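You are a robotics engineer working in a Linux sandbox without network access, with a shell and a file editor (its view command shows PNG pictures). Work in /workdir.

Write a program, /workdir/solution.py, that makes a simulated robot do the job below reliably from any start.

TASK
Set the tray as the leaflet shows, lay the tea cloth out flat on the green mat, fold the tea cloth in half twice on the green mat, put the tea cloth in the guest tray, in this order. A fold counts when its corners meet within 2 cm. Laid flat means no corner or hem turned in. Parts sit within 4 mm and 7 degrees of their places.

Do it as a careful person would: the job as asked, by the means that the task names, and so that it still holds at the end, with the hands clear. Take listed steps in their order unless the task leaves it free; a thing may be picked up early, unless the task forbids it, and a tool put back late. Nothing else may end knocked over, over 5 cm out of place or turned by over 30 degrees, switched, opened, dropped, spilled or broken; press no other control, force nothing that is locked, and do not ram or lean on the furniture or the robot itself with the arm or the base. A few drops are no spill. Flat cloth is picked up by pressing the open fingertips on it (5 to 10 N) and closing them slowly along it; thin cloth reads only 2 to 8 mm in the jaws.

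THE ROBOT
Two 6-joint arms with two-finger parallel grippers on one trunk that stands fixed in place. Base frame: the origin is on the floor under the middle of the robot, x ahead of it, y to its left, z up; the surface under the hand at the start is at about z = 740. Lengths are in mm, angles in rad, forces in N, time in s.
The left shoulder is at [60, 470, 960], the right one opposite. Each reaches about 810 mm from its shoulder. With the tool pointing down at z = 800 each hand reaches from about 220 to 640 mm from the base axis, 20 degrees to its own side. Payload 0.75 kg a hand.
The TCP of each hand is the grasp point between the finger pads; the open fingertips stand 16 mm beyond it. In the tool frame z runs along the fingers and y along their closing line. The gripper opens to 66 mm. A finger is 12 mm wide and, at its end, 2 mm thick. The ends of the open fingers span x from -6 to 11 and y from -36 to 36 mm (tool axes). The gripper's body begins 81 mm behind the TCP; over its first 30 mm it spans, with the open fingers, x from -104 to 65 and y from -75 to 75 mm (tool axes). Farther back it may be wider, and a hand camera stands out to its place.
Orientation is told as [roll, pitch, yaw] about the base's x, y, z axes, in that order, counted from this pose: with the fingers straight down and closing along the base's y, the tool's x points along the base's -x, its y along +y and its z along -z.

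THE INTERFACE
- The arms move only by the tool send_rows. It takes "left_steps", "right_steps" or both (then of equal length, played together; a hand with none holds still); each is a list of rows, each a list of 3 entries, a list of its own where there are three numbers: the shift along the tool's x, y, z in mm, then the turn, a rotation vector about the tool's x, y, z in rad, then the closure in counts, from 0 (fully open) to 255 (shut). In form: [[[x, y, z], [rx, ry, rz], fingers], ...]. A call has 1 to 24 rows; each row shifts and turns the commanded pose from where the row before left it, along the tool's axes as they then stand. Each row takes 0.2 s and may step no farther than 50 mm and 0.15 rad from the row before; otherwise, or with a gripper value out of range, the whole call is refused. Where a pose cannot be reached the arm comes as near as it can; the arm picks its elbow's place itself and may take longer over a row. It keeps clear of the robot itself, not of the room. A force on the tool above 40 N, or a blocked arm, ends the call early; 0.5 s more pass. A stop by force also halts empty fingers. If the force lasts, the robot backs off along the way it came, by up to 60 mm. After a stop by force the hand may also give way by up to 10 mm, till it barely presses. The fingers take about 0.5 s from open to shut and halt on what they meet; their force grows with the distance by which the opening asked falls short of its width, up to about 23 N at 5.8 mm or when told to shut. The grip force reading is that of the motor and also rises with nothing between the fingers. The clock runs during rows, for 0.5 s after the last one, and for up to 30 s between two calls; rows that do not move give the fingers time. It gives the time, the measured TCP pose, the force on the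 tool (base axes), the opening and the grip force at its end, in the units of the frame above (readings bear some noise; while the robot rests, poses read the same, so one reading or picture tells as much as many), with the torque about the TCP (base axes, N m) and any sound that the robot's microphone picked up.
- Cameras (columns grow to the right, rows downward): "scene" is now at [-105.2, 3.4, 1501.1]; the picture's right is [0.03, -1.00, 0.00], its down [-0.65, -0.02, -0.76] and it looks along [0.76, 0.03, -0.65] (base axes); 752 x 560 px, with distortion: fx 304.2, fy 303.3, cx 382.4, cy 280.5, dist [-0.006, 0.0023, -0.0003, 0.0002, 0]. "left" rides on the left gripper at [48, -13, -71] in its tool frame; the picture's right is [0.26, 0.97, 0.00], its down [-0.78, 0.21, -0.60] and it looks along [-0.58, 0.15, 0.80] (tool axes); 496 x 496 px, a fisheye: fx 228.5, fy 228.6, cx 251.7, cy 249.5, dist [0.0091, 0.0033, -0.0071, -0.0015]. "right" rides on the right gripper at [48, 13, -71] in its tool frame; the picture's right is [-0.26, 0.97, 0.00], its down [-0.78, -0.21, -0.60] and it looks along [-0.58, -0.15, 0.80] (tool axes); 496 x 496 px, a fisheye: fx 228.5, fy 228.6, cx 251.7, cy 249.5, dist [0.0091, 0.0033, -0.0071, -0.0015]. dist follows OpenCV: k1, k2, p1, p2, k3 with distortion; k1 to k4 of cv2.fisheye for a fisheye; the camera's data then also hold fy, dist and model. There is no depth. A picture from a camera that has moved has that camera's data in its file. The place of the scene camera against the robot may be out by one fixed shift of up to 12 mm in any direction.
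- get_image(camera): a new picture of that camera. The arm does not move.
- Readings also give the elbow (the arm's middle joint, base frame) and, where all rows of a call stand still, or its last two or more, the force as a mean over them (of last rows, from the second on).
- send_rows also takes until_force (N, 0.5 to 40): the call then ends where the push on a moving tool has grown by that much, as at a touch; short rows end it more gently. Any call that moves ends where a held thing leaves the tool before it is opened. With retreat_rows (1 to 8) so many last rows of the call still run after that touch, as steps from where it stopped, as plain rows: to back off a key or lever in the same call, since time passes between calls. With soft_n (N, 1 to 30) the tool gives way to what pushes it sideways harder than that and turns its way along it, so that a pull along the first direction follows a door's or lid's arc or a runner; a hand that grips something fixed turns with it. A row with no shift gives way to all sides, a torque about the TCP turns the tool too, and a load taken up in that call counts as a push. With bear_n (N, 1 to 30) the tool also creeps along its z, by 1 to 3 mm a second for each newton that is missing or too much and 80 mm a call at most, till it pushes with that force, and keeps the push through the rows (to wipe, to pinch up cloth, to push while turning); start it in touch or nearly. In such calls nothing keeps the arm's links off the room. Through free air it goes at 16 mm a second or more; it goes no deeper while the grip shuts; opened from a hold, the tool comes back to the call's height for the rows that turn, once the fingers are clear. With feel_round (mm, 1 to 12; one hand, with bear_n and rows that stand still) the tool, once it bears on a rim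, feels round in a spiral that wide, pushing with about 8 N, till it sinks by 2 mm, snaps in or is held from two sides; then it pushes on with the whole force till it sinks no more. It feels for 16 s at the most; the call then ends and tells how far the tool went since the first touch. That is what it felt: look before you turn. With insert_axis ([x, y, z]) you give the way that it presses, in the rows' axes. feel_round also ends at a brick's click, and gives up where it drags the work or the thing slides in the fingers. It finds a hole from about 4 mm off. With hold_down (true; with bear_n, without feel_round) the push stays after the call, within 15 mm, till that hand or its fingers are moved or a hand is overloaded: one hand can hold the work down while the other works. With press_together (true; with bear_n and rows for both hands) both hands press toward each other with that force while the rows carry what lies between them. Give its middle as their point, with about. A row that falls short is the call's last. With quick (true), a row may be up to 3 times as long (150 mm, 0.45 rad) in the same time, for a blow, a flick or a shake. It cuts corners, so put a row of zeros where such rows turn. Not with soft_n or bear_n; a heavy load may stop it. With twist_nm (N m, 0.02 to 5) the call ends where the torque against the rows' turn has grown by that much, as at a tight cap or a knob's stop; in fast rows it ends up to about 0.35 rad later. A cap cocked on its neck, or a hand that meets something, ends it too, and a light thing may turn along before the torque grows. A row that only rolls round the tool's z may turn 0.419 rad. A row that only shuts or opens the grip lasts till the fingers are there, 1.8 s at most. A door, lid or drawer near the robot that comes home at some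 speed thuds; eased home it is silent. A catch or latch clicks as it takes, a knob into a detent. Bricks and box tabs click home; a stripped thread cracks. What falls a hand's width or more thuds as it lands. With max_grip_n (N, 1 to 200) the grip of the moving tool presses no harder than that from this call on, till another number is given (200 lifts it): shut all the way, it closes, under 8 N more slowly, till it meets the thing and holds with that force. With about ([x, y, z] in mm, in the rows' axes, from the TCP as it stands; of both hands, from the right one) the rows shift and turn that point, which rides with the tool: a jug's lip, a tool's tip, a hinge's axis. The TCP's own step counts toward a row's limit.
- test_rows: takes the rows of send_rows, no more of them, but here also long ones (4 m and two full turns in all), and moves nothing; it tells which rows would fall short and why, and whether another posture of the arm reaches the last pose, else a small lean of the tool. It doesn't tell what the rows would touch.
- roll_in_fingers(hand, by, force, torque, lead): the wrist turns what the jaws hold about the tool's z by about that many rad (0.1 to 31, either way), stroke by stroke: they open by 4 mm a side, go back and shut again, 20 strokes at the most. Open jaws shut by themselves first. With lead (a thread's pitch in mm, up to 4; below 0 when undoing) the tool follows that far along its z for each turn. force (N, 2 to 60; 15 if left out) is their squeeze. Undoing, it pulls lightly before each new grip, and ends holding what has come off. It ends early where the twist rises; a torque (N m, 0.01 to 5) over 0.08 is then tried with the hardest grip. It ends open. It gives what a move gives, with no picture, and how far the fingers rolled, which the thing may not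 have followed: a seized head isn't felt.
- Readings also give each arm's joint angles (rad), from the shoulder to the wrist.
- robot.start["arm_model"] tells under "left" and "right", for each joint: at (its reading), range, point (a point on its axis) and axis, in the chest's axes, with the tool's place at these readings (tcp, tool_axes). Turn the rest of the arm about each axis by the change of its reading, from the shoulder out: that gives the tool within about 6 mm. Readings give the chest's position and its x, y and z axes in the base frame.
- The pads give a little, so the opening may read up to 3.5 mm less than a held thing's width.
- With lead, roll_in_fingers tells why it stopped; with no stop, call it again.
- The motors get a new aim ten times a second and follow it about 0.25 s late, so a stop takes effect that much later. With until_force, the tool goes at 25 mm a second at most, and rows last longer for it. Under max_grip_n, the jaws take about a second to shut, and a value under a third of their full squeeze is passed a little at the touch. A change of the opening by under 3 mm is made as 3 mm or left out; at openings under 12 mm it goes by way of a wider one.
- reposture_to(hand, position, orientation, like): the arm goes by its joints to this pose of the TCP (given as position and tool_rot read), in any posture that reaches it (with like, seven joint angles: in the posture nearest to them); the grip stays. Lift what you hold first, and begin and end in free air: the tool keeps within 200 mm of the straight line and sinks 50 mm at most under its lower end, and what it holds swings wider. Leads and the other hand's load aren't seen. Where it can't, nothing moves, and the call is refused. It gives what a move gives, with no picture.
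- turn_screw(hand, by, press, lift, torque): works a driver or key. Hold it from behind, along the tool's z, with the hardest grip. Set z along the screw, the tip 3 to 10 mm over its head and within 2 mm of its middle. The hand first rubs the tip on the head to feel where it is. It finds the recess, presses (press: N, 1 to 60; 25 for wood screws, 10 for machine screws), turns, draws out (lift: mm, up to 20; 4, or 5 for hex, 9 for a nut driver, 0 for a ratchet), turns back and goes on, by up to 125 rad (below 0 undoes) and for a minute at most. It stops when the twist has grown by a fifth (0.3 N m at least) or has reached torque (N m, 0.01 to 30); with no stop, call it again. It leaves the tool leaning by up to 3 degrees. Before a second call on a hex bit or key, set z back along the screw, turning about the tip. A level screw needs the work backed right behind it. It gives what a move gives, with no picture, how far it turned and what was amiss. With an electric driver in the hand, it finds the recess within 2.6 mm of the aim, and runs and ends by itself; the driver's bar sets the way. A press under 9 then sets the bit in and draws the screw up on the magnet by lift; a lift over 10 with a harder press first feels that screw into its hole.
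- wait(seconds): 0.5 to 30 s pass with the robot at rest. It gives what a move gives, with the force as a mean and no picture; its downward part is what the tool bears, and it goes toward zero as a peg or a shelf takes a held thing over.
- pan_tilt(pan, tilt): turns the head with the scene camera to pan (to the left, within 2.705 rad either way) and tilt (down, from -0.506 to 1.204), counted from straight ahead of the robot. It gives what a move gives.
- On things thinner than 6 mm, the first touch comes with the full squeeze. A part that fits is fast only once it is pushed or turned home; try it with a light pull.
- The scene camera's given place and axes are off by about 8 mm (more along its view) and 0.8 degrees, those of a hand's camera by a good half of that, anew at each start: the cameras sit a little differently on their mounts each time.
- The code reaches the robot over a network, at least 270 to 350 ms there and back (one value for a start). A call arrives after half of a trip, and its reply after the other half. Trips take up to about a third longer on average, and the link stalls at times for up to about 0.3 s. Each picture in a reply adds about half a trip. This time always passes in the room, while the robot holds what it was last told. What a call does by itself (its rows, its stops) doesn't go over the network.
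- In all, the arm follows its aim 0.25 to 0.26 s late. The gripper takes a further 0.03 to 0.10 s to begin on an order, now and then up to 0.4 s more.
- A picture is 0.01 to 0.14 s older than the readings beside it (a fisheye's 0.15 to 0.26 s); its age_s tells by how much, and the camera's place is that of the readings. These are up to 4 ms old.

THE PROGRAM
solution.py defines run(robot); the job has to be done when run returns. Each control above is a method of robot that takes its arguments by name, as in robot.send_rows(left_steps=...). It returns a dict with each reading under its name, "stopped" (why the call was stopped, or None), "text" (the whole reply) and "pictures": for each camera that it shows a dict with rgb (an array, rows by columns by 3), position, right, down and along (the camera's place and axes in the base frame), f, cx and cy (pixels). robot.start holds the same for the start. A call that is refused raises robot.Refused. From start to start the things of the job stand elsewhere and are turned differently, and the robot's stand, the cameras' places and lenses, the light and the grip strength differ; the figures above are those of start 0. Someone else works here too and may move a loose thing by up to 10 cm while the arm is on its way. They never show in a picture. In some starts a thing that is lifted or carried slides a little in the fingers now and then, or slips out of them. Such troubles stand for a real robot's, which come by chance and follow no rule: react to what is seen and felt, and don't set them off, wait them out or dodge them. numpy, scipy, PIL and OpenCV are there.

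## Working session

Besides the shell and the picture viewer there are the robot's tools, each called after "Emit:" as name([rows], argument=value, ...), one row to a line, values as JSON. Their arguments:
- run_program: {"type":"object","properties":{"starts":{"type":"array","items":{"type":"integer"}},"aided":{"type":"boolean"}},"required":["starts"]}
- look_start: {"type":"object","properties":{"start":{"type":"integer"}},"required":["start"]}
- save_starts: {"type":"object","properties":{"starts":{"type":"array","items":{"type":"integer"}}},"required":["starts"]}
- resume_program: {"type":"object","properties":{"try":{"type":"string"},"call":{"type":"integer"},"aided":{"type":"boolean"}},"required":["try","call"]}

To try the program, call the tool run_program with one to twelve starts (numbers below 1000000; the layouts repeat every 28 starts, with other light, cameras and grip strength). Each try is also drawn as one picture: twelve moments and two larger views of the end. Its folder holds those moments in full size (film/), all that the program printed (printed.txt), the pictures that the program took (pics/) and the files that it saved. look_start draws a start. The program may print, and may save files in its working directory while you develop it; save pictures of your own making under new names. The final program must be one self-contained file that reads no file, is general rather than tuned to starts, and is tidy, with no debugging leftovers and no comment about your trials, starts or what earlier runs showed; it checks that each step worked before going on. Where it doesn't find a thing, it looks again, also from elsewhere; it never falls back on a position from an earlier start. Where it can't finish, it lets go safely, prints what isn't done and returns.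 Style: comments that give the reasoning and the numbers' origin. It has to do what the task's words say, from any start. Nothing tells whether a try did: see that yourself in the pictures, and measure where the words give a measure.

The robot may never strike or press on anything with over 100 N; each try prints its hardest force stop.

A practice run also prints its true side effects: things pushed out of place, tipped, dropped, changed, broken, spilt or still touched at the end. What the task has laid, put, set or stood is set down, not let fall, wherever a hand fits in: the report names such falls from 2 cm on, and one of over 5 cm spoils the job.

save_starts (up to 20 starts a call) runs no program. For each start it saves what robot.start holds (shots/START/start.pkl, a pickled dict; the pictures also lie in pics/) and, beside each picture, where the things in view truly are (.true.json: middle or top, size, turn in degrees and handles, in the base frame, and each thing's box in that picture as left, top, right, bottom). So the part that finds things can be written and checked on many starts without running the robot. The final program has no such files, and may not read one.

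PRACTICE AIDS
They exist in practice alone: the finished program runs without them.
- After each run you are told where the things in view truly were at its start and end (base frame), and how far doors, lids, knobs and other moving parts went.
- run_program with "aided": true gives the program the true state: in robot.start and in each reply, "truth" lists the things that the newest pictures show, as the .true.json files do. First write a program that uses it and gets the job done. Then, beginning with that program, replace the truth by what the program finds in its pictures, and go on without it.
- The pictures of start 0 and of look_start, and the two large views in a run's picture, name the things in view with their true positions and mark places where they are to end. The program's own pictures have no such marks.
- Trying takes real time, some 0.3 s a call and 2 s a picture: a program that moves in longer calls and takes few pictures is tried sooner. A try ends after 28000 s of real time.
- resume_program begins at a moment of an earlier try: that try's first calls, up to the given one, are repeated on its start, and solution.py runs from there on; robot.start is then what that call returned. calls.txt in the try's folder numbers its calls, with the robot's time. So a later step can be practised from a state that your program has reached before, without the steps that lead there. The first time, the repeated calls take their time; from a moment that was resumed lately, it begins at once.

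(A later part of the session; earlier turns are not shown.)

```bash
cd /workdir; cat src/80_cloth.py src/82_spreading.py
```

```text
# ------------------------------------------------------ handling the cloth

PINCH_FORCE = 7.0       # N on the open fingertips; the task says 5 to 10
CORNER_GRIP = 42.0      # openings to pinch from: narrow at a corner, to gather little,
WIDE_GRIP = 58.0        # and wide where it is crumpled, so that all layers buckle
CORNER_TILT = 0.3       # keeps the grippers' bodies apart at the two ends of a hem
# How a hanging strip comes down taut while its foot stays put, from a catenary that
# friction just holds: the hand's way ahead and its height, as shares of the length.
LAYING = np.array([[0, 1.05], [0.17, 0.93], [0.35, 0.82], [0.52, 0.69], [0.68, 0.54], [0.8, 0.41],
                   [0.88, 0.29], [0.94, 0.18], [0.98, 0.08], [1, 0]])


def rising(start, end):
    """Stations from one to another, up first and across later."""
    shares = np.arange(1, 7)[:, None] / 6
    return start + shares ** np.array([1.5, 1.5, 0.8, 1.5, 1.5])[:len(start)] * (end - start)


def laying(start, end, length):
    """Stations that lay down what hangs by that length. What the way has beyond the length
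    is used up early: brushing over the mat turns the hem backward, so that it can't tuck in."""
    way = norm((end - start)[:2])
    brushed = np.minimum(np.linspace(0, 2.2, len(LAYING)), 1) * max(way - length, 0)
    ahead = LAYING[:, 0] * length + brushed
    stations = start + (ahead / ahead[-1])[:, None] * (end - start)
    stations[:, 2] = end[2] + LAYING[:, 1] * length
    return stations


def upper(axes):
    """The way from a leaning hand's middle to its upper finger; nil if both are level."""
    return axes[:, 1] * np.clip(axes[2, 1] / 0.4, -1, 1)


class Pair:
    """Both hands as they hold one line of the cloth. A station is that line's middle (x, y, z),
    its bearing from the right hand to the left, and its length."""

    def __init__(self, arms, room, poses, upright=False):
        self.arms, self.room = arms, room
        left, right = (poses[hand][0] for hand in HANDS)
        self.start = np.r_[(left + right) / 2, bearing(left - right), norm((left - right)[:2])]
        self.axes = {hand: tool_axes(yaw_of(axes), CORNER_TILT) if upright else axes
                     for hand, (_, axes) in poses.items()}

    def station(self, xy, z, turned=0.0):
        return np.r_[xy, z, self.start[3] + turned, self.start[4]]

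    def paths(self, stations, leans=0.0):
        """The hands' poses at the stations, leaning back by so much; None if they can't reach or would meet."""
        paths = {hand: [] for hand in HANDS}
        for (x, y, z, angle, span), lean in zip(stations, np.broadcast_to(leans, len(stations))):
            swing = turn(-lean * at(heading(angle), 0.0)) @ about_z(angle - self.start[3])
            poses = [self.arms.swung(hand, at([x, y] + SIDE[hand] * span / 2 * heading(angle), z),
                                     swing @ self.axes[hand]) for hand in HANDS]
            if not all(poses) or hands_apart(poses) < 0 or min(self.room.clearance(pose, 0.0) for pose in poses) < 3:
                return None
            for hand, pose in zip(HANDS, poses):
                paths[hand].append(pose)
        return paths

    def go(self, stations, speed, leans=0.0, **options):
        paths = self.paths(stations, leans)
        if paths is None:
            raise Trouble("the hands can't reach where the cloth has to go")
        self.arms.move(paths, speed, **options)


class ClothHands:
    """Looking at the cloth, pinching it, stroking it and letting it go."""

    def __init__(self, arms, room):
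        self.arms, self.room = arms, room
        self.mat, self.tray = arms.calibration.value["mat"], arms.calibration.value["tray"]

    def survey(self):
        """The cloth's outline from the scene camera, with the hands out of the way."""
        self.arms.park()
        scene = self.arms.look("scene")
        self.room.find_leaflet(scene, self.mat)
        self.room.find_basket(scene, self.tray)
        shape = Shape.seen(scene, self.mat[:2], (560, 1300))
        if shape is None:
            raise Trouble("the tea cloth is not to be seen")
        return shape

    def free_width(self):
        """The stretch of y over which the mat is free of the basket."""
        ys = self.mat[1] + np.arange(-200.0, 201.0, 2.0)
        xs = self.mat[0] + np.arange(-170.0, 171.0, 20.0)
        free = self.room.beside("basket", np.stack(np.meshgrid(xs, ys), -1)).min(1) > 0
        return ys[0], ys[np.argmin(np.r_[free, False]) - 1]

    def margin(self, points):
        """How far points lie inside the mat and off the basket."""
        return min((MAT_SIZE / 2 - abs(local(self.mat, points))).min(), self.room.beside("basket", points).min())

    def fits(self, hand, pose, opening):
        return pose is not None and self.arms.reaches(hand, pose) and self.room.clearance(pose, opening) > 2

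    def come_over(self, poses, opening):
        """To low poses; from afar by way of a height that clears all on the table."""
        paths = {}
        for hand, (point, axes) in poses.items():
            above = None
            if norm((self.arms.pose(hand)[0] - point)[:2]) > 100:
                above = self.arms.swung(hand, at(point + [0, 50 * SIDE[hand], 0], max(point[2], 880.0)), axes)
            paths[hand] = [above or (point, axes), (point, axes)]
        self.arms.move(paths, opening=opening)

    def close_up(self, poses, height, size):
        """Hover over the poses and outline the cloth there with each hand's own camera."""
        self.come_over({hand: self.arms.swung(hand, point + height * UP, axes) or (point + 45 * UP, axes)
                        for hand, (point, axes) in poses.items()}, FULL_OPEN)
        self.arms.grip(poses, [FULL_OPEN])
        return {hand: Shape.seen(self.arms.look(hand), point, size, point[2], size / 400, 1000)
                for hand, (point, _) in poses.items()}

    def touching(self, hand, xy, yaw, opening, liked=0.0):
        """Both fingertips on the cloth round xy, closing across yaw, and tilted as near to `liked` as
        reach and room allow. The tilt is about the closing line, so that both fingers press alike."""
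        floor = TRAY_FLOOR if self.room.beside("tray", xy) < 0 else TABLE
        for tilt in sorted(np.arange(-0.32, 0.86, 0.04), key=lambda tilt: abs(tilt - liked)):
            axes = tool_axes(yaw, tilt)
            # Tilted, a fingertip stands on its corner, 5 mm from its middle.
            point = at(xy, floor) - axes @ np.array([5.0, 0, 0.9]) * np.clip(tilt / 0.15, -1, 1)
            if self.arms.reaches(hand, (point, axes)) and self.arms.joints(hand, (point + 45 * UP, axes)) is not None \
                    and self.room.clearance((point, axes), opening, ["tray"] * (floor > TABLE)) > 4:
                return point, axes
        return None

    def corner_pose(self, hand, shape, corner, yaw, opening=CORNER_GRIP):
        """The pinch nearest to a corner that has both fingertips well on the cloth, or None.
        A pinch far from the tip would crumple it, so a narrow corner is first tried astride."""
        across = left_of(heading(yaw)) * (opening / 2 + 1)
        line = corner.tip + np.arange(-10, 11, 2)[:, None] * left_of(corner.inward)
        for inset in np.arange(22.0, 37.0 if opening == CORNER_GRIP else 80.0, 2.0):
            spots = line + inset * corner.inward
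            margins = np.minimum(shape.depth(spots + across), shape.depth(spots - across))
            if margins.max() > 5.5:
                return self.touching(hand, spots[margins.argmax()], yaw, opening, CORNER_TILT)
        spots = line + 24 * corner.inward
        if opening == CORNER_GRIP and abs(heading(yaw) @ corner.inward) > 0.65:
            return self.touching(hand, spots[shape.depth(spots).argmax()], yaw, opening, CORNER_TILT)
        return None

    def corner_poses(self, hand, shape, corner):
        """The best few pinches. Closing across the corner leaves the least crease; other ways
        serve where reach or room forbid that."""
        poses = []
        for twist in (0.0, 0.4, -0.4, 0.8, -0.8, np.pi / 2):
            for flip in (0.0, np.pi):
                pose = len(poses) < 5 and self.corner_pose(hand, shape, corner, bearing(corner.inward) + twist + flip)
                poses += [pose] if pose else []
        return poses

    def bear_down(self, poses, force):
        """From just above, press the fingertips on the cloth. Returns each aim's height over its pose."""
        self.arms.move({hand: (point - 2 * UP, axes) for hand, (point, axes) in poses.items()}, SLOW, free=False)
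        return {hand: raised - 2 for hand, raised in self.arms.press(poses, force).items()}

    def pinch(self, poses, opening, lift=20.0, within=np.inf):
        """Press the open fingertips on the cloth, close slowly and lift a little. Returns the hands
        that got nothing. within is how far off the hands may come down along their closing lines."""
        arms, aimed = self.arms, poses
        self.come_over({hand: (point + 30 * UP, axes) for hand, (point, axes) in poses.items()}, opening)
        for last in (False, False, True):
            self.bear_down(aimed, PINCH_FORCE)
            off = {hand: (arms.pose(hand)[0] - point) @ axes[:, 1] for hand, (point, axes) in poses.items()}
            aimed = {hand: (point - off[hand] * axes[:, 1], axes) for hand, (point, axes) in aimed.items() if abs(off[hand]) > within}
            if last or not aimed:
                break
            arms.move({hand: (arms.pose(hand)[0] + 4 * UP, axes) for hand, (_, axes) in aimed.items()}, SLOW)
            arms.move({hand: (point + 30 * UP, axes) for hand, (point, axes) in aimed.items()}, 14)
        # Under 12 mm the jaws go by way of a wider opening, so the last step is one jump.
        arms.glide(poses, np.linspace(opening, 14, 9)[1:])
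        arms.grip(poses, [0, 0])
        arms.move({hand: (point + lift * UP, axes) for hand, (point, axes) in poses.items()}, SLOW)
        return [hand for hand in poses if not arms.holds(hand)]

    def pinch_corners(self, corners, poses):
        """Pinch {hand: corner} at about these poses, each placed anew by a close look.
        Returns how far from the tips the hands hold."""
        insets = {}
        for opening in (CORNER_GRIP, WIDE_GRIP):
            for hand, near in self.close_up(poses, 70.0, 180.0).items():
                # A corner that stands up shows elsewhere from here than from the scene camera.
                on_cloth = near is not None and near.depth(poses[hand][0][:2]) > 0
                found = near and (near.nearest(corners[hand].tip, 25 if on_cloth else 45) or corners[hand])
                pose = found and self.corner_pose(hand, near, found, yaw_of(poses[hand][1]), opening)
                if not pose and not on_cloth:
                    raise Trouble("a corner of the tea cloth is not where it was")
                pose = pose or poses[hand]
                poses, insets[hand] = {**poses, hand: pose}, norm(pose[0][:2] - found.tip)
            poses = {hand: poses[hand] for hand in self.pinch(poses, opening)}
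            if not poses:
                return insets
        raise Trouble("a corner of the tea cloth could not be pinched")

    def unpinch(self, hands, opening):
        """The pinch backwards: pressing while the fingers open irons its crease out."""
        poses = {}
        for hand in hands:
            point, axes = self.arms.pose(hand)
            poses[hand] = self.touching(hand, point[:2], yaw_of(axes), opening, CORNER_TILT)
        pressing = {hand: pose for hand, pose in poses.items() if pose}
        if pressing and hands_apart([pressing.get(hand) or self.arms.pose(hand) for hand in HANDS]) > 2:
            self.bear_down(pressing, PINCH_FORCE - 1)
        self.arms.glide(hands, np.r_[np.linspace(14, opening, 6), opening, opening])
        self.back_off(hands)

    def let_go(self, hands):
        self.arms.grip(hands, [32.0])
        self.back_off(hands)

    def slip_off(self, hands):
        """Leaning hands let go: the lower finger stays while the jaws open, then slides out from under."""
        poses = {hand: self.arms.pose(hand) for hand in hands}
        poses = {hand: (point + 7 * upper(axes), axes) for hand, (point, axes) in poses.items()}
        self.arms.move(poses, 4, opening=14.0)
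        self.arms.grip(hands, [14.0])
        # They right themselves as they back away, or the wrists would meet the trunk.
        paths = {hand: [self.arms.swung(hand, point + rise * UP - back * unit(at(axes[:, 2], 0.0)),
                                        turn(righted * unit(np.cross(UP, axes[:, 2]))) @ axes)
                        for back, rise, righted in ((20, 16, 0.12), (33, 48, 0.25), (36, 95, 0.3))]
                 for hand, (point, axes) in poses.items()}
        for legs, opening in ((slice(0, 1), 14.0), (slice(1, 3), (14.0, 60.0))):
            self.arms.move({hand: [pose for pose in path[legs] if pose] for hand, path in paths.items() if any(path[legs])},
                           SLOW, opening)

    def back_off(self, hands):
        try:
            self.arms.shift(hands, lambda axes: (12 * UP, 20 * UP - 50 * axes[:, 2]), 14)
        except Crowded:
            self.arms.shift(hands, lambda axes: (25 * UP,), 14)

    def stroking(self, hand, points):
        """The ways to hold a hand with shut fingers on its way through these points, the plainest first."""
        outward = bearing(np.mean(points, 0) - SHOULDER[hand][:2])
        farthest = max(points, key=lambda xy: norm(xy - SHOULDER[hand][:2]))
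        for twist, tilt in ((0.0, 0.0), (0.0, 0.5), (0.6, 0.3), (-0.6, 0.3), (1.2, 0.2), (-1.2, 0.2)):
            pose = self.touching(hand, farthest, outward + twist, 0.0, tilt)
            tilt = pose and np.arcsin(pose[1][:2, 2] @ heading(outward + twist))
            path = pose and [self.touching(hand, xy, outward + twist, 0.0, tilt) for xy in points]
            if path and all(path):
                yield path

    def stroke(self, lines):
        """Press shut fingertips on the cloth and slide them through lines[hand]: the cloth clings
        to them more than to the mat. Returns whether there was room for that."""
        choices = product(*(self.stroking(hand, points) for hand, points in lines.items()))
        paths = next((dict(zip(lines, paths)) for paths in choices
                      if len(paths) == 1 or min(map(hands_apart, zip(*paths))) > 8), None)
        if paths is None:
            return False
        starts = {hand: path[0] for hand, path in paths.items()}
        self.come_over({hand: (point + 35 * UP, axes) for hand, (point, axes) in starts.items()}, 0.0)
        heights = self.bear_down(starts, PINCH_FORCE)
        self.arms.move({hand: [(point + (heights[hand] - 1) * UP, axes) for point, axes in path]
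                        for hand, path in paths.items()}, SLOW, free=False)
        self.back_off(paths)
        return True


class Spreading(ClothHands):
    """Gets the cloth out of its basket and flat on the mat. Each round looks at how it lies
< truncated lines 269-302 >
...elf, trouble):
        """After a slip or a stop: set down what is still held, and free the hands."""
        print("trying again:", trouble)
        poses = {hand: self.arms.pose(hand) for hand in HANDS if self.arms.holds(hand)}
        if len(poses) == 2 or any(point[2] > TABLE + 60 for point, _ in poses.values()):
            with suppress(Trouble):
                self.set_down(poses)
        with suppress(Trouble):
            self.let_go(HANDS)

    def set_down(self, poses):
        """Lower what the hands hold as far as there is room, drawing it toward the mat's middle."""
        middle = np.mean([point for point, _ in poses.values()], 0)
        aside = np.array([self.mat[0] - 60, np.mean(self.free_width())]) - middle[:2]
        for height in np.arange(TABLE + 14, middle[2], 15.0):
            for share in (1.0, 0.5, 0.0):
                low = {hand: self.arms.swung(hand, at(point[:2] + share * aside, height),
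                                             tool_axes(yaw_of(axes), CORNER_TILT), most=0.8)
                       for hand, (point, axes) in poses.items()}
                if all(self.fits(hand, pose, 32.0) for hand, pose in low.items()):
                    with suppress(Crowded):
                        return self.arms.move(low, 14)

    @staticmethod
    def repeats(tried, points):
        """How often these spots have been tried already."""
        return sum(np.shape(old) == np.shape(points) and norm(old - points).max() < 20 for old in tried)

    # ---- onto the mat

    def out_of_basket(self, shape, tried):
        """Draw the cloth onto the mat by the smoother of its two corners on that side."""
        hand = "left"
        over = self.arms.reaching(hand, at(shape.place[:2], BASKET_FLOOR + 5))
        shape = over and self.close_up({hand: over}, 190.0, 340.0)[hand]
        if shape is None:
            raise Trouble("the tea cloth was not found in its basket")
        options = []
        box = rectangle(shape.place, shape.size)
        for corner, before, after in zip(box, np.roll(box, 1, 0), np.roll(box, -1, 0)):
            inward = unit(unit(before - corner) + unit(after - corner))
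            spot = corner + 57 * inward
            # Blue hardly tells the stripes from the ground, so its changes are the shadows of folds.
            patch = corner + 45 * inward + np.mgrid[-12:13:2, -12:13:2].reshape(2, -1).T
            rough = np.log(shape.view.colours(at(patch, shape.z))[:, 2] + 5).std()
            # Facing outward, the hand can tilt toward the mat later.
            pose = at(spot, BASKET_FLOOR), tool_axes(bearing(-inward))
            if self.arms.reaches(hand, pose):
                options.append((rough + (inward[1] < 0) + 2 * self.repeats(tried, spot), pose, inward))
        if not options:
            raise Trouble("the basket is out of reach")
        _, pose, inward = min(options, key=lambda option: option[0])
        tried.append(pose[0][:2])
        if self.pinch({hand: pose}, WIDE_GRIP - 4, lift=45.0):
            raise Trouble("the tea cloth could not be pinched in its basket")
        self.drag(hand, self.mat[:2] + [-20, -20], inward)

    def make_room(self, shape):
        """An empty basket that stands on the mat, and leaves the hands no room beside the cloth,
        is nudged aside from within: once, and by 35 mm only. Returns whether it was."""
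        if self.nudged or np.ptp(self.free_width()) > CLOTH + 65:
            return False
        place = self.room.things["basket"][0]
        way = left_of(heading(wrap(place[2], np.pi / 2)))
        line = place[:2] + np.arange(150.0)[:, None] * way
        # Wall and finger together take up 15 mm.
        touch = line[np.argmax(self.room.beside("basket", line) > 0)] - 15 * way
        start, end = (self.arms.reaching("left", at(touch + ahead * way, TABLE + 16), 0.0) for ahead in (-25, 35))
        if not start or not end or shape.depth(start[0][:2]) > -15:
            return False
        self.nudged = True
        self.come_over({"left": (start[0] + 50 * UP, start[1])}, 0.0)
        self.arms.move({"left": [start, end, (end[0] - at(12 * way, 0.0), end[1])]}, 6)
        self.back_off(["left"])
        return True

    def drag(self, hand, goal, inward):
        """Draw a held corner to goal, or as far as the hand reaches, with the cloth trailing."""
        point, axes = self.arms.pose(hand)
        way = goal - point[:2]
        axes = tool_axes(yaw_of(axes) + np.clip(wrap(bearing(-way) - bearing(inward)), -1.2, 1.2))
        for share in np.arange(1, 0.1, -0.05):
            end = point[:2] + share * way
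            path = [self.arms.swung(hand, at(xy, z), axes)
                    for xy, z in ((end - 0.3 * share * way, max(point[2], TABLE + 15)), (end, TABLE + 12))]
            if all(path) and self.touching(hand, end, yaw_of(axes), 50.0):
                self.arms.move({hand: path}, 12)
                return self.unpinch([hand], 50.0)
        raise Trouble("there is no room to draw the tea cloth out")

    def draw_out(self, shape, tried, from_basket):
        """Draw the cloth by one corner: away from the basket, or else toward the mat's far or near side."""
        options = []
        for corner in shape.corners:
            if from_basket:
                goal = self.mat[:2] + [40, -165]
            else:
                goal = np.array([self.mat[0] + 150 * np.sign(self.mat[0] - shape.place[0]), np.mean(self.free_width())])
            for hand in HANDS:
                for pose in self.corner_poses(hand, shape, corner)[:1]:
                    behind = (shape.place[:2] - corner.tip) @ unit(goal - shape.place[:2])
                    cost = behind + 40 * corner.angle + 0.3 * norm(goal - SHOULDER[hand][:2])
                    options.append((cost + 100 * self.repeats(tried, corner.tip), hand, corner, pose, goal))
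        if not options:
            raise Trouble("no corner of the tea cloth is within reach")
        _, hand, corner, pose, goal = min(options, key=lambda option: option[0])
        tried.append(corner.tip)
        self.pinch_corners({hand: corner}, {hand: pose})
        self.drag(hand, goal, corner.inward)

    # ---- opening it by its own weight

    def best_pair(self, shape, tried, held, hems_only):
        """The two corners most likely to be the ends of one hem, by hand; the pinches there;
        whether the cloth then trails away from the robot; and whether a hem was seen."""
        options = []
        for first in shape.corners:
            for second in shape.corners:
                line = first.tip - second.tip
                # Going counter-clockwise from first to second, the bulk of the cloth lies to the left.
                if norm(line) < 140 or (shape.outline.mean(0) - first.tip) @ left_of(line) > 0:
                    continue
                hem = shape.hem(first, second)
                # The weights are log odds, fitted to pictures of crumpled cloth with known corners.
                merit = sum(0.8 * abs(c.striped) + 1.6 * (c.angle < 1.75) - 0.7 * (c.angle > 2) for c in (first, second))
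                merit += 0.7 * hem - max(norm(line) - CLOTH, 0) / 20
                # On a cloth that lies nearly open, a short side ends in a tuck: that has to hang free.
                merit -= max(CLOTH - 10 - norm(line), 0) / (12 if shape.area > 0.72 * CLOTH ** 2 else 100)
                merit -= max(Shape.STEP * len(shape.edge(first, second)) - CLOTH - 20, 0) / 17
                # Weight opens only the folds that run across the hang, so the next hem is another.
                merit -= 2.5 * all(any(norm(c.tip - spot) < 75 for spot in held) for c in (first, second))
                merit -= 1.5 * self.repeats(tried, np.array([first.tip, second.tip]))
                for away in (True, False):
                    across = unit(line)[1] * (1 if away else -1)
                    if across > -0.3 and (hem or not hems_only):
                        options.append((merit + 0.5 * away + 0.2 * across, first, second, away, hem))
        for _, first, second, away, hem in sorted(options, key=lambda option: -option[0])[:12]:
            corners = dict(zip(HANDS, (first, second) if away else (second, first)))
            lefts, rights = (self.corner_poses(hand, shape, corners[hand]) for hand in HANDS)
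            for i, j in sorted(np.ndindex(len(lefts), len(rights)), key=sum):
                poses = {"left": lefts[i], "right": rights[j]}
                if hands_apart([lefts[i], rights[j]]) > 15 \
                        and self.hanging_route(Pair(self.arms, self.room, poses, upright=True), away, hem):
                    tried.append(np.array([first.tip, second.tip]))
                    return corners, poses, away, hem
        return None

    def hanging_route(self, pair, away, hem, squared=1.0):
        """The stations up into the air and those down onto the mat, or None if out of reach.
        squared is the share of the turn that would bring the hem in line with the mat. The cloth
        is laid the way round that it was picked up; otherwise the held hem tucks in."""
        low, high = self.free_width()
        y = np.clip(0.0, *sorted([min(low + 185, (low + high) / 2), max(high - 185, (low + high) / 2)]))
        turned = squared * wrap(np.pi / 2 - pair.start[3])
        # The pinches sit 27 mm from the hem and gather 40 mm more; an unknown hold may hang longer.
        length = CLOTH - 67 if hem else CLOTH - 30
        middle, way = np.array([self.mat[0], y]), heading(pair.start[3] + turned - np.pi / 2) * (1 if away else -1)
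        end = pair.station(middle - 130 * way, TABLE + 12, turned)
        for ahead in np.arange(190.0, 90.0, -15.0):
            start = pair.station(middle + ahead * way, TABLE + length + 60, turned)
            up = rising(pair.start, np.r_[(start[:2] + end[:2]) / 2, start[2:]])
            down = np.r_[[start], laying(start, end, length)]
            clear = self.room.beside("leaflet", start[:2] + np.array([[0, -150], [0, 150]])).min() > 15
            if clear and pair.paths(np.r_[up, down]):
                return up, down
        return None

    def hang_and_lay(self, corners, poses, away, hem):
        """Lift the cloth by two corners, so that it falls open, and lay it down again. Returns where they lie."""
        insets = self.pinch_corners(corners, poses)
        pair = Pair(self.arms, self.room, {hand: self.arms.pose(hand) for hand in HANDS}, upright=True)
        route = next(filter(None, (self.hanging_route(pair, away, hem, squared) for squared in (1.0, 0.8, 0.6))), None)
        if route is None:
            raise Trouble("the tea cloth can't be lifted from where it is held")
        up, down = route
        pair.go(up, STEADY)
        # Each pinch has gathered the hem as far as its inner fingertip.
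        taut = CLOTH - (sum(insets.values()) + CORNER_GRIP) / np.sqrt(2) if hem else 340.0
        for span in np.arange(taut, pair.start[4] + 5, -15.0):
            if pair.paths([np.r_[station[:4], span] for station in np.r_[up[-1:], down]]):
                pair.go([np.r_[up[-1, :4], span]], 5, until_force=7.0)
                down[:, 4] = np.clip(norm(self.arms.pose("left")[0] - self.arms.pose("right")[0]), pair.start[4], span)
                break
        pair.go(down[:2], 14)
        self.arms.grip(HANDS, [0] * 4)      # the swinging dies away
        pair.go(down[2:], 12)
        spots = [self.arms.pose(hand)[0][:2] for hand in HANDS]
        self.unpinch(HANDS, 50.0)
        return spots

    # ---- smoothing

    def goal_of(self, tips):
        """The place nearest to the present one at which the whole square is on the mat."""
        place = square_place(tips)
        low, high = self.free_width()
        most = np.clip((high - low - CLOTH - 16) / CLOTH, 0.0, 0.12)
        yaw = self.mat[2] + np.clip(place[2] - self.mat[2], -most, most)
        half = CLOTH / 2 * (1 + abs(yaw - self.mat[2])) + 14
        room = max(MAT_SIZE[0] / 2 - half, 0), max((high - low) / 2 - half, 0)
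        middle = np.array([self.mat[0], (low + high) / 2])
        return np.r_[middle + np.clip(place[:2] - middle, np.negative(room), room), yaw]

    def lack_of(self, shape, corners):
        """Below 1 if the cloth lies flat on the mat. Flat, the outline measures 97 % of the
        square, and its tips come within 8 mm of the square's; a turned-in hem takes 7 % or more."""
        tips = np.array([corner.tip for corner in corners])
        askew = norm(tips - rectangle(square_place(tips), (CLOTH, CLOTH))).max()
        astray = norm(rectangle(square_place(tips), (CLOTH, CLOTH)) - rectangle(self.goal_of(tips), (CLOTH, CLOTH))).max()
        blunt = max(corner.blunt for corner in corners)
        return max(askew / 8, astray / 11, (0.975 - shape.area / CLOTH ** 2) / 0.025, (blunt - 4) / 5)

    def smooth(self, shape, corners):
        """Stroke two spots on the outline outward to where they belong. Returns whether that could be done."""
        tips = np.array([corner.tip for corner in corners])
        goal = self.goal_of(tips)
        shift = goal[:2] - tips.mean(0)
        outward = unit(rectangle(goal, (1, 1)) - goal[:2])
        ways = rectangle(goal, (CLOTH, CLOTH)) - tips
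        # Cloth can be pulled but not pushed, and the soft joints give 4 mm.
        ways += outward * (4 + np.maximum(-(ways * outward).sum(1, keepdims=True), 0))
        starts = np.array([shape.inside(tip, -way, 20.0) for tip, way in zip(tips, outward)])
        options = []
        for left, right in ((3, 1), (2, 0), (3, 0), (2, 1)):
            diagonal = abs(left - right) == 2
            merit = norm(ways[[left, right]]).sum() * (1 if diagonal else 0.7)
            options.append((merit, {"left": (starts[left], ways[left]), "right": (starts[right], ways[right])}))
        for across in heading(square_place(tips)[2] + np.array([0, np.pi / 2])):
            # A ripple that runs out at two sides draws them in; it is pulled out where that shows most.
            ends = min(shape.chords(across), key=lambda ends: norm(ends[1] - ends[0]))
            lack = CLOTH - 3 - norm(ends[1] - ends[0])
            pulls = [(end - 20 * s * across, s * (lack / 2 + 4) * across) for end, s in zip(ends, (-1, 1))]
            options += [(lack + 4, dict(zip(HANDS, order))) for order in (pulls[::-1], pulls)]
        if norm(shift) > 20:
            # It has to move as a whole: by the middle of the hem that goes ahead.
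            middles = (tips + np.roll(tips, -1, 0)) / 2
            middle = middles[np.argmax(middles @ shift)]
            start = shape.inside(middle, unit(tips.mean(0) - middle), 20.0)
            options += [(3 * norm(shift) + SIDE[hand] * start[1] / 100, {hand: (start, 1.1 * shift)}) for hand in HANDS]
        return any(self.stroke({hand: [start, start + way] for hand, (start, way) in strokes.items()})
                   for _, strokes in sorted(options, key=lambda option: -option[0]))
```

```bash
cd /workdir; cat src/10_geometry.py src/50_room.py; cat src/65_setting.py
```

```text
import re
from contextlib import suppress
from itertools import product

import cv2
import numpy as np
from scipy.optimize import least_squares
from scipy.spatial.transform import Rotation

HANDS = ("left", "right")
SIDE = {"left": 1.0, "right": -1.0}
UP = np.array([0.0, 0.0, 1.0])
TABLE = 740.0                       # top of the table and of the mat


class Trouble(Exception):
    """A step could not be done; the text says which."""


class Crowded(Trouble):
    def __init__(self):
        super().__init__("the hands would touch each other")


# ---------------------------------------------------------------- geometry

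def unit(v):
    v = np.asarray(v, float)
    return v / (np.linalg.norm(v, axis=-1, keepdims=True) + 1e-12)


def norm(v):
    return np.linalg.norm(v, axis=-1)


def at(xy, z):
    """The point(s) xy at height z."""
    xy = np.asarray(xy, float)[..., :2]
    return np.concatenate([xy, np.broadcast_to(np.asarray(z, float), xy.shape[:-1])[..., None]], -1)


def heading(angle):
    return np.stack([np.cos(angle), np.sin(angle)], -1)


def bearing(v):
    return np.arctan2(v[..., 1], v[..., 0])


def wrap(angle, period=2 * np.pi):
    return (angle + period / 2) % period - period / 2


def turn(vector):
    return cv2.Rodrigues(np.asarray(vector, float))[0]


def turn_of(matrix):
    return Rotation.from_matrix(matrix).as_rotvec()


def about_z(a):
    c, s = np.cos(a), np.sin(a)
    return np.array([[c, -s, 0], [s, c, 0], [0, 0, 1.0]])


def about_y(a):
    c, s = np.cos(a), np.sin(a)
    return np.array([[c, 0, s], [0, 1.0, 0], [-s, 0, c]])


def tool_axes(yaw, tilt=0.0, toward=None):
    """Tool axes: fingers down, the hand camera looking along yaw, then the fingers
    swung by tilt toward the bearing `toward` (yaw itself if left out)."""
    toward = yaw if toward is None else toward
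    swing = turn(tilt * np.array([np.sin(toward), -np.cos(toward), 0.0]))
    return swing @ about_z(yaw) @ np.diag([-1.0, 1.0, -1.0])


def yaw_of(axes):
    return bearing(axes[:, 1]) - np.pi / 2


def left_of(v):
    return np.stack([-v[..., 1], v[..., 0]], -1)


def rectangle(place, size):
    """Corners, counter-clockwise from the near right, of a rectangle at (x, y, yaw)."""
    signs = np.array([[-1, -1], [1, -1], [1, 1], [-1, 1]]) * np.asarray(size) / 2
    return place[:2] + signs @ about_z(place[2])[:2, :2].T


def local(place, points):
    """Points in the axes of a thing at (x, y, yaw)."""
    return (np.asarray(points, float)[..., :2] - place[:2]) @ about_z(place[2])[:2, :2]


def world(place, points):
    return np.asarray(points, float) @ about_z(place[2])[:2, :2].T + place[:2]


# -------------------------------------------------------------- kinematics
# Lengths are those of robot.start["arm_model"] with all joints at zero. The
# reading's third joint is fixed and left out; the left arm's roll joints count
# the other way round.

SHOULDER = {"left": np.array([60.0, 470.0, 960.0]), "right": np.array([60.0, -470.0, 960.0])}
JOINT_SIGN = {"left": np.array([-1.0, 1, 1, -1, 1, -1]), "right": np.ones(6)}
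UPPER_ARM = np.array([59.6, 0.0, 300.0])
FOREARM = 300.0
HAND = 199.7
# The joints' ranges less a margin; the elbow and the wrist also stay clear of straight.
JOINT_LOW = np.array([-2.9, -1.7, 0.47, -2.9, 0.2, -2.9])
JOINT_HIGH = np.array([2.9, 1.17, 3.0, 2.9, 2.1, 2.9])


def forward(hand, q):
    """TCP, tool axes, elbow and wrist at joint angles q."""
    upper = about_z(q[0]) @ about_y(q[1])
    fore = upper @ about_y(q[2])
    axes = fore @ about_z(q[3]) @ about_y(q[4]) @ about_z(q[5])
    elbow = SHOULDER[hand] + upper @ UPPER_ARM
    wrist = elbow + FOREARM * fore[:, 2]
    return wrist + HAND * axes[:, 2], axes, elbow, wrist


def inverse(hand, position, axes):
    """Elbow-up joint angles for a pose, or None beyond the arm's length."""
    w = position - HAND * axes[:, 2] - SHOULDER[hand]
    a, kink = norm(UPPER_ARM), np.arctan2(UPPER_ARM[0], UPPER_ARM[2])
    cosine = (w @ w - a * a - FOREARM ** 2) / (2 * a * FOREARM)
    if abs(cosine) > 1:
        return None
    bend = np.arccos(cosine)
    q0 = np.arctan2(w[1], w[0])
    q1 = (np.arctan2(norm(w[:2]), w[2]) - kink
          - np.arctan2(FOREARM * np.sin(bend), a + FOREARM * cosine))
    q2 = bend + kink
    m = (about_z(q0) @ about_y(q1 + q2)).T @ axes
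    return np.array([q0, q1, q2, np.arctan2(m[1, 2], m[0, 2]),
                     np.arccos(np.clip(m[2, 2], -1, 1)), np.arctan2(m[2, 1], -m[2, 0])])


def camera_mount(hand):
    """Nominal place and axes (right, down, along) of a hand camera in its tool frame."""
    s = SIDE[hand]
    along = unit([-0.5767, 0.1528 * s, 0.8025])
    right = np.array([0.256 * s, 0.9667, 0.0])
    right = unit(right - along * (right @ along))
    return np.array([48.0, -12.7 * s, -70.7]), np.stack([right, np.cross(along, right), along], 1)


MOUNT = {hand: camera_mount(hand) for hand in HANDS}



# --------------------------------------------------------------- obstacles

BASKET_SIZE = np.array([184.0, 204.0])
BASKET_ROUNDING = 25.0
BASKET_TOP = TABLE + 30.0
BASKET_FLOOR = TABLE + 5.0
LEAFLET_TOP = TABLE + 270.0
SPARE = {"basket": 6.0}     # known from the scene camera alone, and light enough to be swept away


# The gripper as boxes in its tool frame, from its silhouettes: the fingers' rails, the block
# on its stalk, the camera, the motor with the wrist.
HAND_BOXES = np.array([[[-38, -77, -112], [30, 77, -64]], [[-116, -30, -138], [-30, 30, -94]],
                       [[28, -28, -112], [66, 28, -55]], [[-42, -42, -235], [46, 42, -110]]]) - TIP
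HAND_BODY = np.concatenate([np.stack(np.meshgrid(*(np.linspace(a, b, 2 + int((b - a) / 24)) for a, b in box.T)), -1)
                           .reshape(-1, 3) for box in HAND_BOXES])


def hand_points(opening):
    """Points all over a hand in its tool axes, counted from the fingertips' middle. A finger
    widens from 12 x 2 mm at its end to about 44 x 42 mm at the body."""
    fingers = [[x - TIP[0], s * (opening / 2 + y), -back] for back in (0, 8, 16, 26, 38, 52, 68, 84)
               for x in (max(-1.5 - 0.38 * back, -22), 3.5, min(8.5 + 0.2 * back, 22))
               for y in (0, 2 + back / 2) for s in (-1, 1)]
    return np.concatenate([HAND_BODY, fingers])


def hands_apart(poses):
    """The gap between the two grippers at these poses."""
    if norm(poses[0][0] - poses[1][0]) > 450:
        return 100.0
    gaps = []
    for (position, axes), (other, other_axes) in (poses, poses[::-1]):
        points = ((position + hand_points(50.0) @ axes.T - other) @ other_axes)[:, None]
        beyond = np.maximum(HAND_BOXES[:, 0] - points, points - HAND_BOXES[:, 1])
        gaps.append((norm(np.maximum(beyond, 0)) + np.minimum(beyond.max(-1), 0)).min())
    return min(*gaps, 100.0)


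def beyond_box(points, size, rounding):
    """How far points lie outside a rectangle with rounded corners whose middle is the origin."""
    beyond = abs(points) - size / 2 + rounding
    return norm(np.maximum(beyond, 0)) + np.minimum(beyond.max(-1), 0) - rounding


class Room:
    """What stands on the table, each thing as an upright box with rounded corners."""

    def __init__(self):
        self.things = {}
        self.put("deck", (-130, 0, 0), (600, 1600), 845.0)     # the robot's own, as the hand cameras show it

    def put(self, name, place, size, top, rounding=0.0):
        self.things[name] = np.array(place, float), np.array(size), top, rounding

    def beside(self, name, points):
        """How far points lie outside a thing, seen from above."""
        if name not in self.things:
            return np.full(np.shape(points)[:-1], np.inf)
        place, size, _, rounding = self.things[name]
        return beyond_box(local(place, points), size, rounding)

    def distance(self, points, skip=()):
        """The least gap between any of the points and any thing."""
        return min((np.maximum(self.beside(name, points) - SPARE.get(name, 0), points[..., 2] - thing[2]).min()
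                    for name, thing in self.things.items() if name not in skip), default=np.inf)

    def clearance(self, pose, opening, skip=()):
        """The gap that a hand leaves to the things, and its body to the table."""
        points = pose[0] + hand_points(opening) @ pose[1].T
        return min(self.distance(points, skip), points[:len(HAND_BODY), 2].min() - TABLE)

    def lift(self, points, skip=()):
        """How far points have to rise to pass 10 mm over all that lies within 12 mm of them."""
        return max(np.where(self.beside(name, points) < 12 + SPARE.get(name, 0), thing[2] + 10 - points[:, 2], 0).max()
                   for name, thing in self.things.items() if name not in skip)

    def find_basket(self, scene, tray):
        """Where a box of its size takes in most bamboo and least table. Cloth counts for nothing:
        it may hide the rim, and what it leaves in doubt stays as it was last seen."""
        plan = Plan(scene, (480, 150), (560, 1000), BASKET_TOP - 6, 2.0)    # its near wall shows as well
        elsewhere = (abs(local(tray, plan.grid)) < TRAY_SIZE / 2 + 30).all(-1) | (self.beside("leaflet", plan.grid) < 0)
        for table in plan.blobs(opened(is_table(plan.image), 5), 20000)[:1]:
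            # The floor has bamboo's colour, too.
            elsewhere |= (plan.grid[..., 1] > table[:, 1].max()) | (plan.grid[..., 0] < table[:, 0].min())
        bamboo = opened(is_bamboo(plan.image) & ~elsewhere, 2)
        votes = np.float32(bamboo) - (is_table(plan.image) | is_mat(plan.image) | elsewhere)
        patch = plan.scale * np.moveaxis(np.mgrid[-68:69, -68:69], 0, -1)
        fits = []
        for yaw in np.arange(0, np.pi, np.pi / 90):
            box = beyond_box(local(np.r_[0, 0, yaw], patch), BASKET_SIZE, BASKET_ROUNDING) < 0
            scores = cv2.filter2D(votes, -1, np.float32(box), borderType=cv2.BORDER_CONSTANT)
            if "basket" in self.things:
                last = self.things["basket"][0]
                scores -= np.minimum(8 * norm(plan.grid - last[:2]) + 600 * abs(wrap(yaw - last[2], np.pi)), 300)
            fits.append((scores.max(), np.r_[plan.grid.reshape(-1, 2)[scores.argmax()], yaw]))
        score, place = max(fits, key=lambda fit: fit[0])
        if score > 300:
            self.put("basket", place, BASKET_SIZE, BASKET_TOP, BASKET_ROUNDING)

    def find_leaflet(self, scene, mat):
        """The leaflet leans back from its foot, which is the near border of the big pale patch."""
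        plan = Plan(scene, mat[:2] + [290, 0], (320, 900), TABLE, 2.0)
        for outline in plan.blobs(opened(is_pale(plan.image), 3), 15000)[:1]:
            ys = np.unique(outline[:, 1])
            xs = np.array([outline[outline[:, 1] == y, 0].min() for y in ys])
            half = len(ys) // 2
            slope = np.median((xs[half:2 * half] - xs[:half]) / (ys[half:2 * half] - ys[:half]))
            foot = np.median(xs - slope * ys)
            ends = np.percentile(ys[abs(xs - slope * ys - foot) < 12], [0, 100])
            place = np.array([foot + slope * ends.mean(), ends.mean(), -np.arctan(slope)])
            self.put("leaflet", np.r_[world(place, [90, 0]), place[2]], (180, np.ptp(ends) + 10), LEAFLET_TOP)


# -------------------------------------------------------- setting the tray
# The parts stand on the left and the tray on the right, and neither hand reaches both. So the
# left hand sets each part on the mat, and the right hand takes it from there.

# In the tray's axes, as the hand cameras show them. Each leaves its part 1.3 mm of play.
RECESS = {BOWL: np.array([100.0, 48.5]), MUG: np.array([100.0, -48.5])}
RECESS_DEPTH = 6.0          # down to the tray's floor
# What a part goes into, and how deep.
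RESTS_IN = {INFUSER: (MUG, 40.0), LID: (INFUSER, 6.0)}
TWISTS = (0.0, 0.3, -0.3, 0.6, -0.6, 0.9, -0.9, 1.25, -1.25, 1.6, -1.6)
NUDGES = np.r_[np.zeros((1, 2)), 2.0 * heading(np.array([3, 0, 2, 5, 4, 1]) * np.pi / 3)]


class Setting:

    def __init__(self, arms, room):
        self.arms, self.room = arms, room
        self.mat, self.tray = arms.calibration.value["mat"], arms.calibration.value["tray"]
        self.spots = {}         # where each part was last seen
        self.done = []          # the parts that sit in their places
        self.in_vain = []       # spots that looked like a part from afar only
        self.way_back = []      # the poses by which a held part has come

    # ---- finding them

    def note(self, part, spot):
        self.spots[part] = spot
        self.room.put(part.name, at(spot, 0.0), (PART_WIDTH + 2,) * 2, spot[2] + part.height, PART_WIDTH / 2)

    def forget(self, part):
        self.spots.pop(part, None)
        self.room.things.pop(part.name, None)

    def look_round(self, view, centre, size):
        """Note the loose parts that a picture shows in that area. Returns them."""
        spots = Plan(view, centre, size, TABLE, 4.0).grid.reshape(-1, 2)
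        spots = spots[self.room.beside("leaflet", spots) > 20]
        for spot in self.in_vain + [self.spots[part] for part in self.done]:
            spots = spots[norm(spots - spot[:2]) > 25]
        spots = at(spots, np.where(self.room.beside("tray", spots) < 0, TRAY_FLOOR, TABLE))
        found = {part: part.find(view, spots) for part in PARTS if part not in self.done}
        found = {part: spot for part, spot in found.items() if spot is not None}
        for part, spot in found.items():
            self.note(part, spot)
        return found

    def follow_tray(self, view):
        """The parts that sit in the tray have moved with it."""
        before = self.tray.copy()
        self.arms.calibration.follow_tray(view)
        self.room.put("tray", self.tray, TRAY_SIZE, TRAY_TOP)
        for part in self.done:
            self.note(part, at(world(self.tray, local(before, self.spots[part])), self.spots[part][2]))

    def survey(self, wanted):
        self.arms.park()
        scene = self.arms.look("scene")
        self.follow_tray(scene)
        self.room.find_leaflet(scene, self.mat)
        self.room.find_basket(scene, self.tray)
        if wanted in self.look_round(scene, (530, 0), (620, 1300)):
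            return
        # Something may hide it from the head, so the hands look from above.
        for hand, x, y in (("left", 450, 250), ("left", 480, 450), ("left", 420, 50), ("right", 420, -120), ("right", 480, -380)):
            pose = self.arms.reaching(hand, np.array([x, y, 920.0]), 0.0, 0.3)
            if pose and self.room.clearance(pose, FULL_OPEN) > 20:
                self.arms.move({hand: pose}, opening=FULL_OPEN)
                self.arms.grip([hand], [FULL_OPEN])
                found = self.look_round(self.arms.look(hand), (x + 80, y), (500, 400))
                self.arms.park([hand])
                if wanted in found:
                    return
        self.forget(wanted)
        raise Trouble("the %s was not found standing upright" % wanted.name)

    # ---- planning

    def holding(self, hand, part, spot, tilt, margin, skip=()):
        """A pose in which the hand holds a part at that spot, or None. The tilt is about the
        closing line, so the pads stay parallel to the part's wall."""
        for twist in TWISTS:
            axes = tool_axes(bearing(spot - SHOULDER[hand]) + twist, tilt)
            pose = spot + (part.tips + 8) * UP + 8 * axes[:, 2], axes
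            if self.arms.reaches(hand, pose) and self.arms.joints(hand, (pose[0] + 45 * UP, axes)) is not None \
                    and self.room.clearance(pose, part.span, [part.name, *skip]) > margin:
                return pose
        return None

    def plan(self, hand, part, goal, skip=()):
        """The poses at which to take a part and to set it at goal, equally tilted; or None."""
        for margin in (12, 6, 2):
            for tilt in np.arange(0, 0.9, 0.04):
                there = self.holding(hand, part, goal, tilt, margin, skip)
                here = there and self.holding(hand, part, self.spots[part], tilt, margin, ["tray"])
                if here:
                    return here, there
        return None

    def relay_spot(self, part):
        """A free spot on the mat that both hands reach, as far to the left as the right one does upright."""
        spots = at(np.mgrid[340:500:20, -200:40:20].reshape(2, -1).T, TABLE)
        for spot in sorted(spots, key=lambda spot: norm(spot[:2] - [400, -30])):
            if (abs(local(self.mat, spot)) < MAT_SIZE / 2 - 30).all() and self.room.distance(spot, [part.name]) > 75:
                return spot
        raise Trouble("there is no room on the mat for the %s" % part.name)

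    def route(self, hand, part, start, end):
        """Poses between two that keep a held part as low as the things on the way allow:
        if it slips, it lands on its foot."""
        foot = (self.spots[part] + at(PART_WIDTH / 2 * heading(ALL_ROUND), 0.0) - start[0]) @ start[1]
        points = np.concatenate([hand_points(part.width), foot])
        line = (end[0] - start[0])[:2]
        routes = []
        for share, aside in [(0.5, 0)] + [(s, a) for s in (0.15, 0.4, 0.7) for a in (-150, -100, -50, 50, 100, 150)]:
            corners = np.array([start[0][:2], start[0][:2] + share * line + aside * left_of(unit(line)), end[0][:2]])
            run = np.r_[0, np.cumsum(norm(np.diff(corners, axis=0)))]
            steps = np.linspace(0, run[-1], 2 + int(run[-1] / 22))
            poses = [(at([np.interp(step, run, c) for c in corners.T], start[0][2] + 10),
                      about_z(step / (run[-1] + 1e-9) * wrap(yaw_of(end[1]) - yaw_of(start[1]))) @ start[1]) for step in steps]
            lifts = np.array([self.room.lift(point + points @ axes.T, [part.name]) for point, axes in poses])
            lifts = np.max([lifts, np.r_[lifts[1:], 0], np.r_[0, lifts[:-1]]], 0)
            path = [self.arms.swung(hand, point + lift * UP, axes, most=0.25) for (point, axes), lift in zip(poses, lifts)]
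            if all(path):
                routes.append((run[-1] + lifts.sum() / 2 + 2 * lifts.max(), path))
        if not routes:
            raise Trouble("there is no way for the %s" % part.name)
        return min(routes, key=lambda route: route[0])[1]

    # ---- moving them

    def hover(self, hand, pose, top):
        """Look down from just above a pose, at something whose top is so high."""
        arms, (point, axes) = self.arms, pose
        poses = [arms.swung(hand, at(point, z), axes) for z in (max(top + 30, 880.0), top + 30)]
        if norm((arms.pose(hand)[0] - point)[:2]) < 20:
            poses = poses[1:]
        elif arms.pose(hand)[0][2] < 870:
            poses.insert(0, arms.swung(hand, at(arms.pose(hand)[0], 880.0), arms.pose(hand)[1]))
        if not poses[-1]:
            raise Trouble("the %s hand can't reach %s" % (hand, point.round()))
        arms.move({hand: [pose for pose in poses if pose]}, opening=FULL_OPEN)
        arms.grip([hand], [FULL_OPEN])
        return arms.look(hand)

    def take(self, hand, part, goal, skip=()):
        """Grip a part so that it can be set at goal. Returns the pose for that."""
        arms = self.arms
        for _ in range(3):
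            poses = self.plan(hand, part, goal, skip)
            if poses is None:
                raise Trouble("the %s is out of reach" % part.name)
            believed = self.spots[part]
            view = self.hover(hand, poses[0], believed[2] + part.height)
            found = part.measure(view, believed)
            if found:
                break
            # It may have been moved meanwhile.
            if part not in self.look_round(view, believed, (300, 300)):
                raise Trouble("the %s is not where it was" % part.name)
        else:
            self.in_vain.append(believed)
            raise Trouble("the %s's rim is not to be seen" % part.name)
        spot = found[0]
        self.note(part, spot)
        point, axes = arms.swung(hand, poses[0][0] + spot - believed, poses[0][1], most=0.1) or poses[0]
        # First a little way only: a fingertip that meets the rim then presses lightly.
        over = spot[2] + part.height
        arms.move({hand: (at(point, over + 5), axes)}, 14, opening=part.span)
        arms.centre({hand: point})
        arms.move({hand: (at(point, max(over - 6, point[2])), axes)}, SLOW)
        if arms.pose(hand)[0][2] > over - 1.5:
            raise Trouble("a finger has met the %s's rim" % part.name)
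        if over - 7 > point[2]:
            arms.move({hand: (point, axes)}, SLOW)
        self.way_back = [(point, axes)]
        arms.grip([hand], [part.width + 2, 0])
        self.check_grip(hand, part)
        return poses[1]

    def check_grip(self, hand, part):
        if not -7 < self.arms.opening[hand] - part.width < 3:
            raise Trouble("the %s is not in the %s hand" % (part.name, hand))

    def in_hand(self, hand, part, held):
        """A part's spot in the tool's axes as the hand camera shows it; None if it doesn't."""
        self.arms.grip([hand], [0])
        point, axes = self.arms.pose(hand)
        found = part.measure(self.arms.look(hand), point + axes @ held, rise=6.0)
        return found and (found[0] - point) @ axes

    def carry(self, hand, part, end):
        """Bring a part just gripped over the pose `end`. Returns its spot in the tool's axes."""
        point, axes = start = self.arms.pose(hand)
        held = (self.spots[part] - point) @ axes * [1, 0, 1]    # the jaws have centred it
        before = self.in_hand(hand, part, held)
        path = self.route(hand, part, start, end)
        self.way_back += path
        self.arms.move({hand: path[0]}, SLOW)
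        self.check_grip(hand, part)
        self.arms.move({hand: path[1:]}, STEADY)
        self.check_grip(hand, part)
        # It may have slid in the fingers. So close, the rim is measured with a bias; the change has none.
        after = self.in_hand(hand, part, held)
        if before is None or after is None:
            return held
        change, sight = after - before, held - part.rim * UP + TIP - MOUNT[hand][0]
        if change[2] < 2.5:     # it can only slide down; less than that is an error along the line of sight
            change -= sight * change[2] / sight[2]
        return held + change * [1, 0, 1] * (norm(change) > 1.5)

    def release(self, hand, part, spot):
        """Open, and rise till the hand camera has the part in view."""
        self.arms.grip([hand], [part.span])
        self.way_back = []
        self.note(part, spot)
        point, axes = self.arms.pose(hand)
        self.arms.shift([hand], lambda axes: [(spot[2] + part.height + rise - point[2]) * UP for rise in (5, 30)], 12)

    def relay(self, hand, part):
        spot = self.relay_spot(part)
        _, axes = end = self.take(hand, part, spot)
        held = self.carry(hand, part, end)
        self.arms.move({hand: (spot - axes @ held - 1.5 * UP, axes)}, 5, free=False)
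        self.release(hand, part, spot)

    def seat_of(self, part):
        """The spot at which a part belongs, how deep it sinks in there, and the things under it."""
        if part in RECESS:
            return at(world(self.tray, RECESS[part]), TRAY_FLOOR), RECESS_DEPTH, ["tray"]
        below, depth = RESTS_IN[part]
        return self.spots[below] + (below.height - depth) * UP, depth, ["tray", MUG.name, INFUSER.name]

    def sits(self, part, view):
        """Whether a picture shows a part in its place. Left on a recess's edge, it is 3 mm too
        high at least, and leans by 9 degrees."""
        self.follow_tray(view)
        goal = self.seat_of(part)[0]
        found = part.measure(view, goal, rise=5.0, lean=0.05)
        if found and norm((found[0] - goal)[:2]) < 3.5 and found[0][2] - goal[2] < 2 and found[1] < 0.08:
            self.note(part, at(found[0], goal[2]))
            return True
        return False

    def seat(self, part, pose):
        """Set a part in its place, where the hand will have that pose. Returns whether it sits."""
        arms, hand = self.arms, "right"
        goal, depth, below = self.seat_of(part)
        self.follow_tray(self.hover(hand, pose, max(goal[2] + depth, TRAY_TOP + 30)))
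        goal = self.seat_of(part)[0]
        _, axes = end = self.take(hand, part, goal, below)
        held = self.carry(hand, part, end)

        def lower(xy, height, **options):
            """Take the part's underside to that height over its seat. Returns how far it stays above that."""
            arms.move({hand: (at(xy, goal[2] + height) - axes @ held, axes)}, 4, **options)
            point, turned = arms.pose(hand)
            return (point + turned @ held)[2] - goal[2] - height

        # Sliding it in under load would shift the tray, so it is lifted between the tries.
        for nudge in NUDGES:
            xy = goal[:2] + nudge
            if nudge.any():
                lower(xy, depth + 8)
                arms.grip([hand], [0])
                found = part.measure(arms.look(hand), at(xy, goal[2] + depth + 8), rise=6.0, lean=0.2)
                if found and found[1] > 0.14:
                    raise Trouble("the %s has tipped in the fingers" % part.name)
            lower(xy, depth + 2.5)
            arms.centre({hand: xy}, held, 0.4)
            if lower(xy, depth - 6, free=False) < 3:
                break
            self.check_grip(hand, part)
        else:
            raise Trouble("the %s would not go into its place" % part.name)
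        if depth > 8:
            lower(xy, 0.0, free=False)
        self.release(hand, part, goal)
        arms.grip([hand], [FULL_OPEN])
        return self.sits(part, arms.look(hand))

    def recover(self, trouble):
        """Take a part that is still held back the way it came, and free the hands."""
        print("trying again:", trouble)
        arms = self.arms
        for hand in HANDS:
            if self.way_back and arms.closure[hand] == 255 and arms.opening[hand] > 8:
                here = np.argmin([norm((point - arms.pose(hand)[0])[:2]) for point, _ in self.way_back[::-1]])
                with suppress(Trouble):
                    arms.move({hand: self.way_back[::-1][here:]}, 12, free=False)
            with suppress(Trouble):
                arms.grip([hand], [FULL_OPEN])
                if arms.pose(hand)[0][2] < 860:
                    arms.shift([hand], lambda axes: [60 * UP], 12)
        self.way_back = []

    def step(self, part):
        """Look, and bring a part one step nearer to its place. Returns whether it sits there."""
        self.survey(part)
        goal, _, below = self.seat_of(part)
        poses = self.plan("right", part, goal, below)
        if poses and part in RECESS and self.room.beside("tray", self.spots[part]) < 0:
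            self.relay("right", part)       # it may lean there, and would keep that in the fingers
        elif poses:
            return self.seat(part, poses[1])
        else:
            # If others stand in its way, the nearest of them goes to the mat first.
            loose = sorted((p for p in self.spots if p not in self.done), key=lambda p: norm(self.spots[p] - self.spots[part]))
            self.relay("left", next((p for p in loose if self.plan("left", p, self.relay_spot(p))), part))
        return False

    def set_tray(self):
        for part in PARTS:
            for _ in range(9):
                try:
                    if self.step(part):
                        self.done.append(part)
                        break
                except Trouble as trouble:
                    self.recover(trouble)
            else:
                raise Trouble("the %s is not in its place" % part.name)
```

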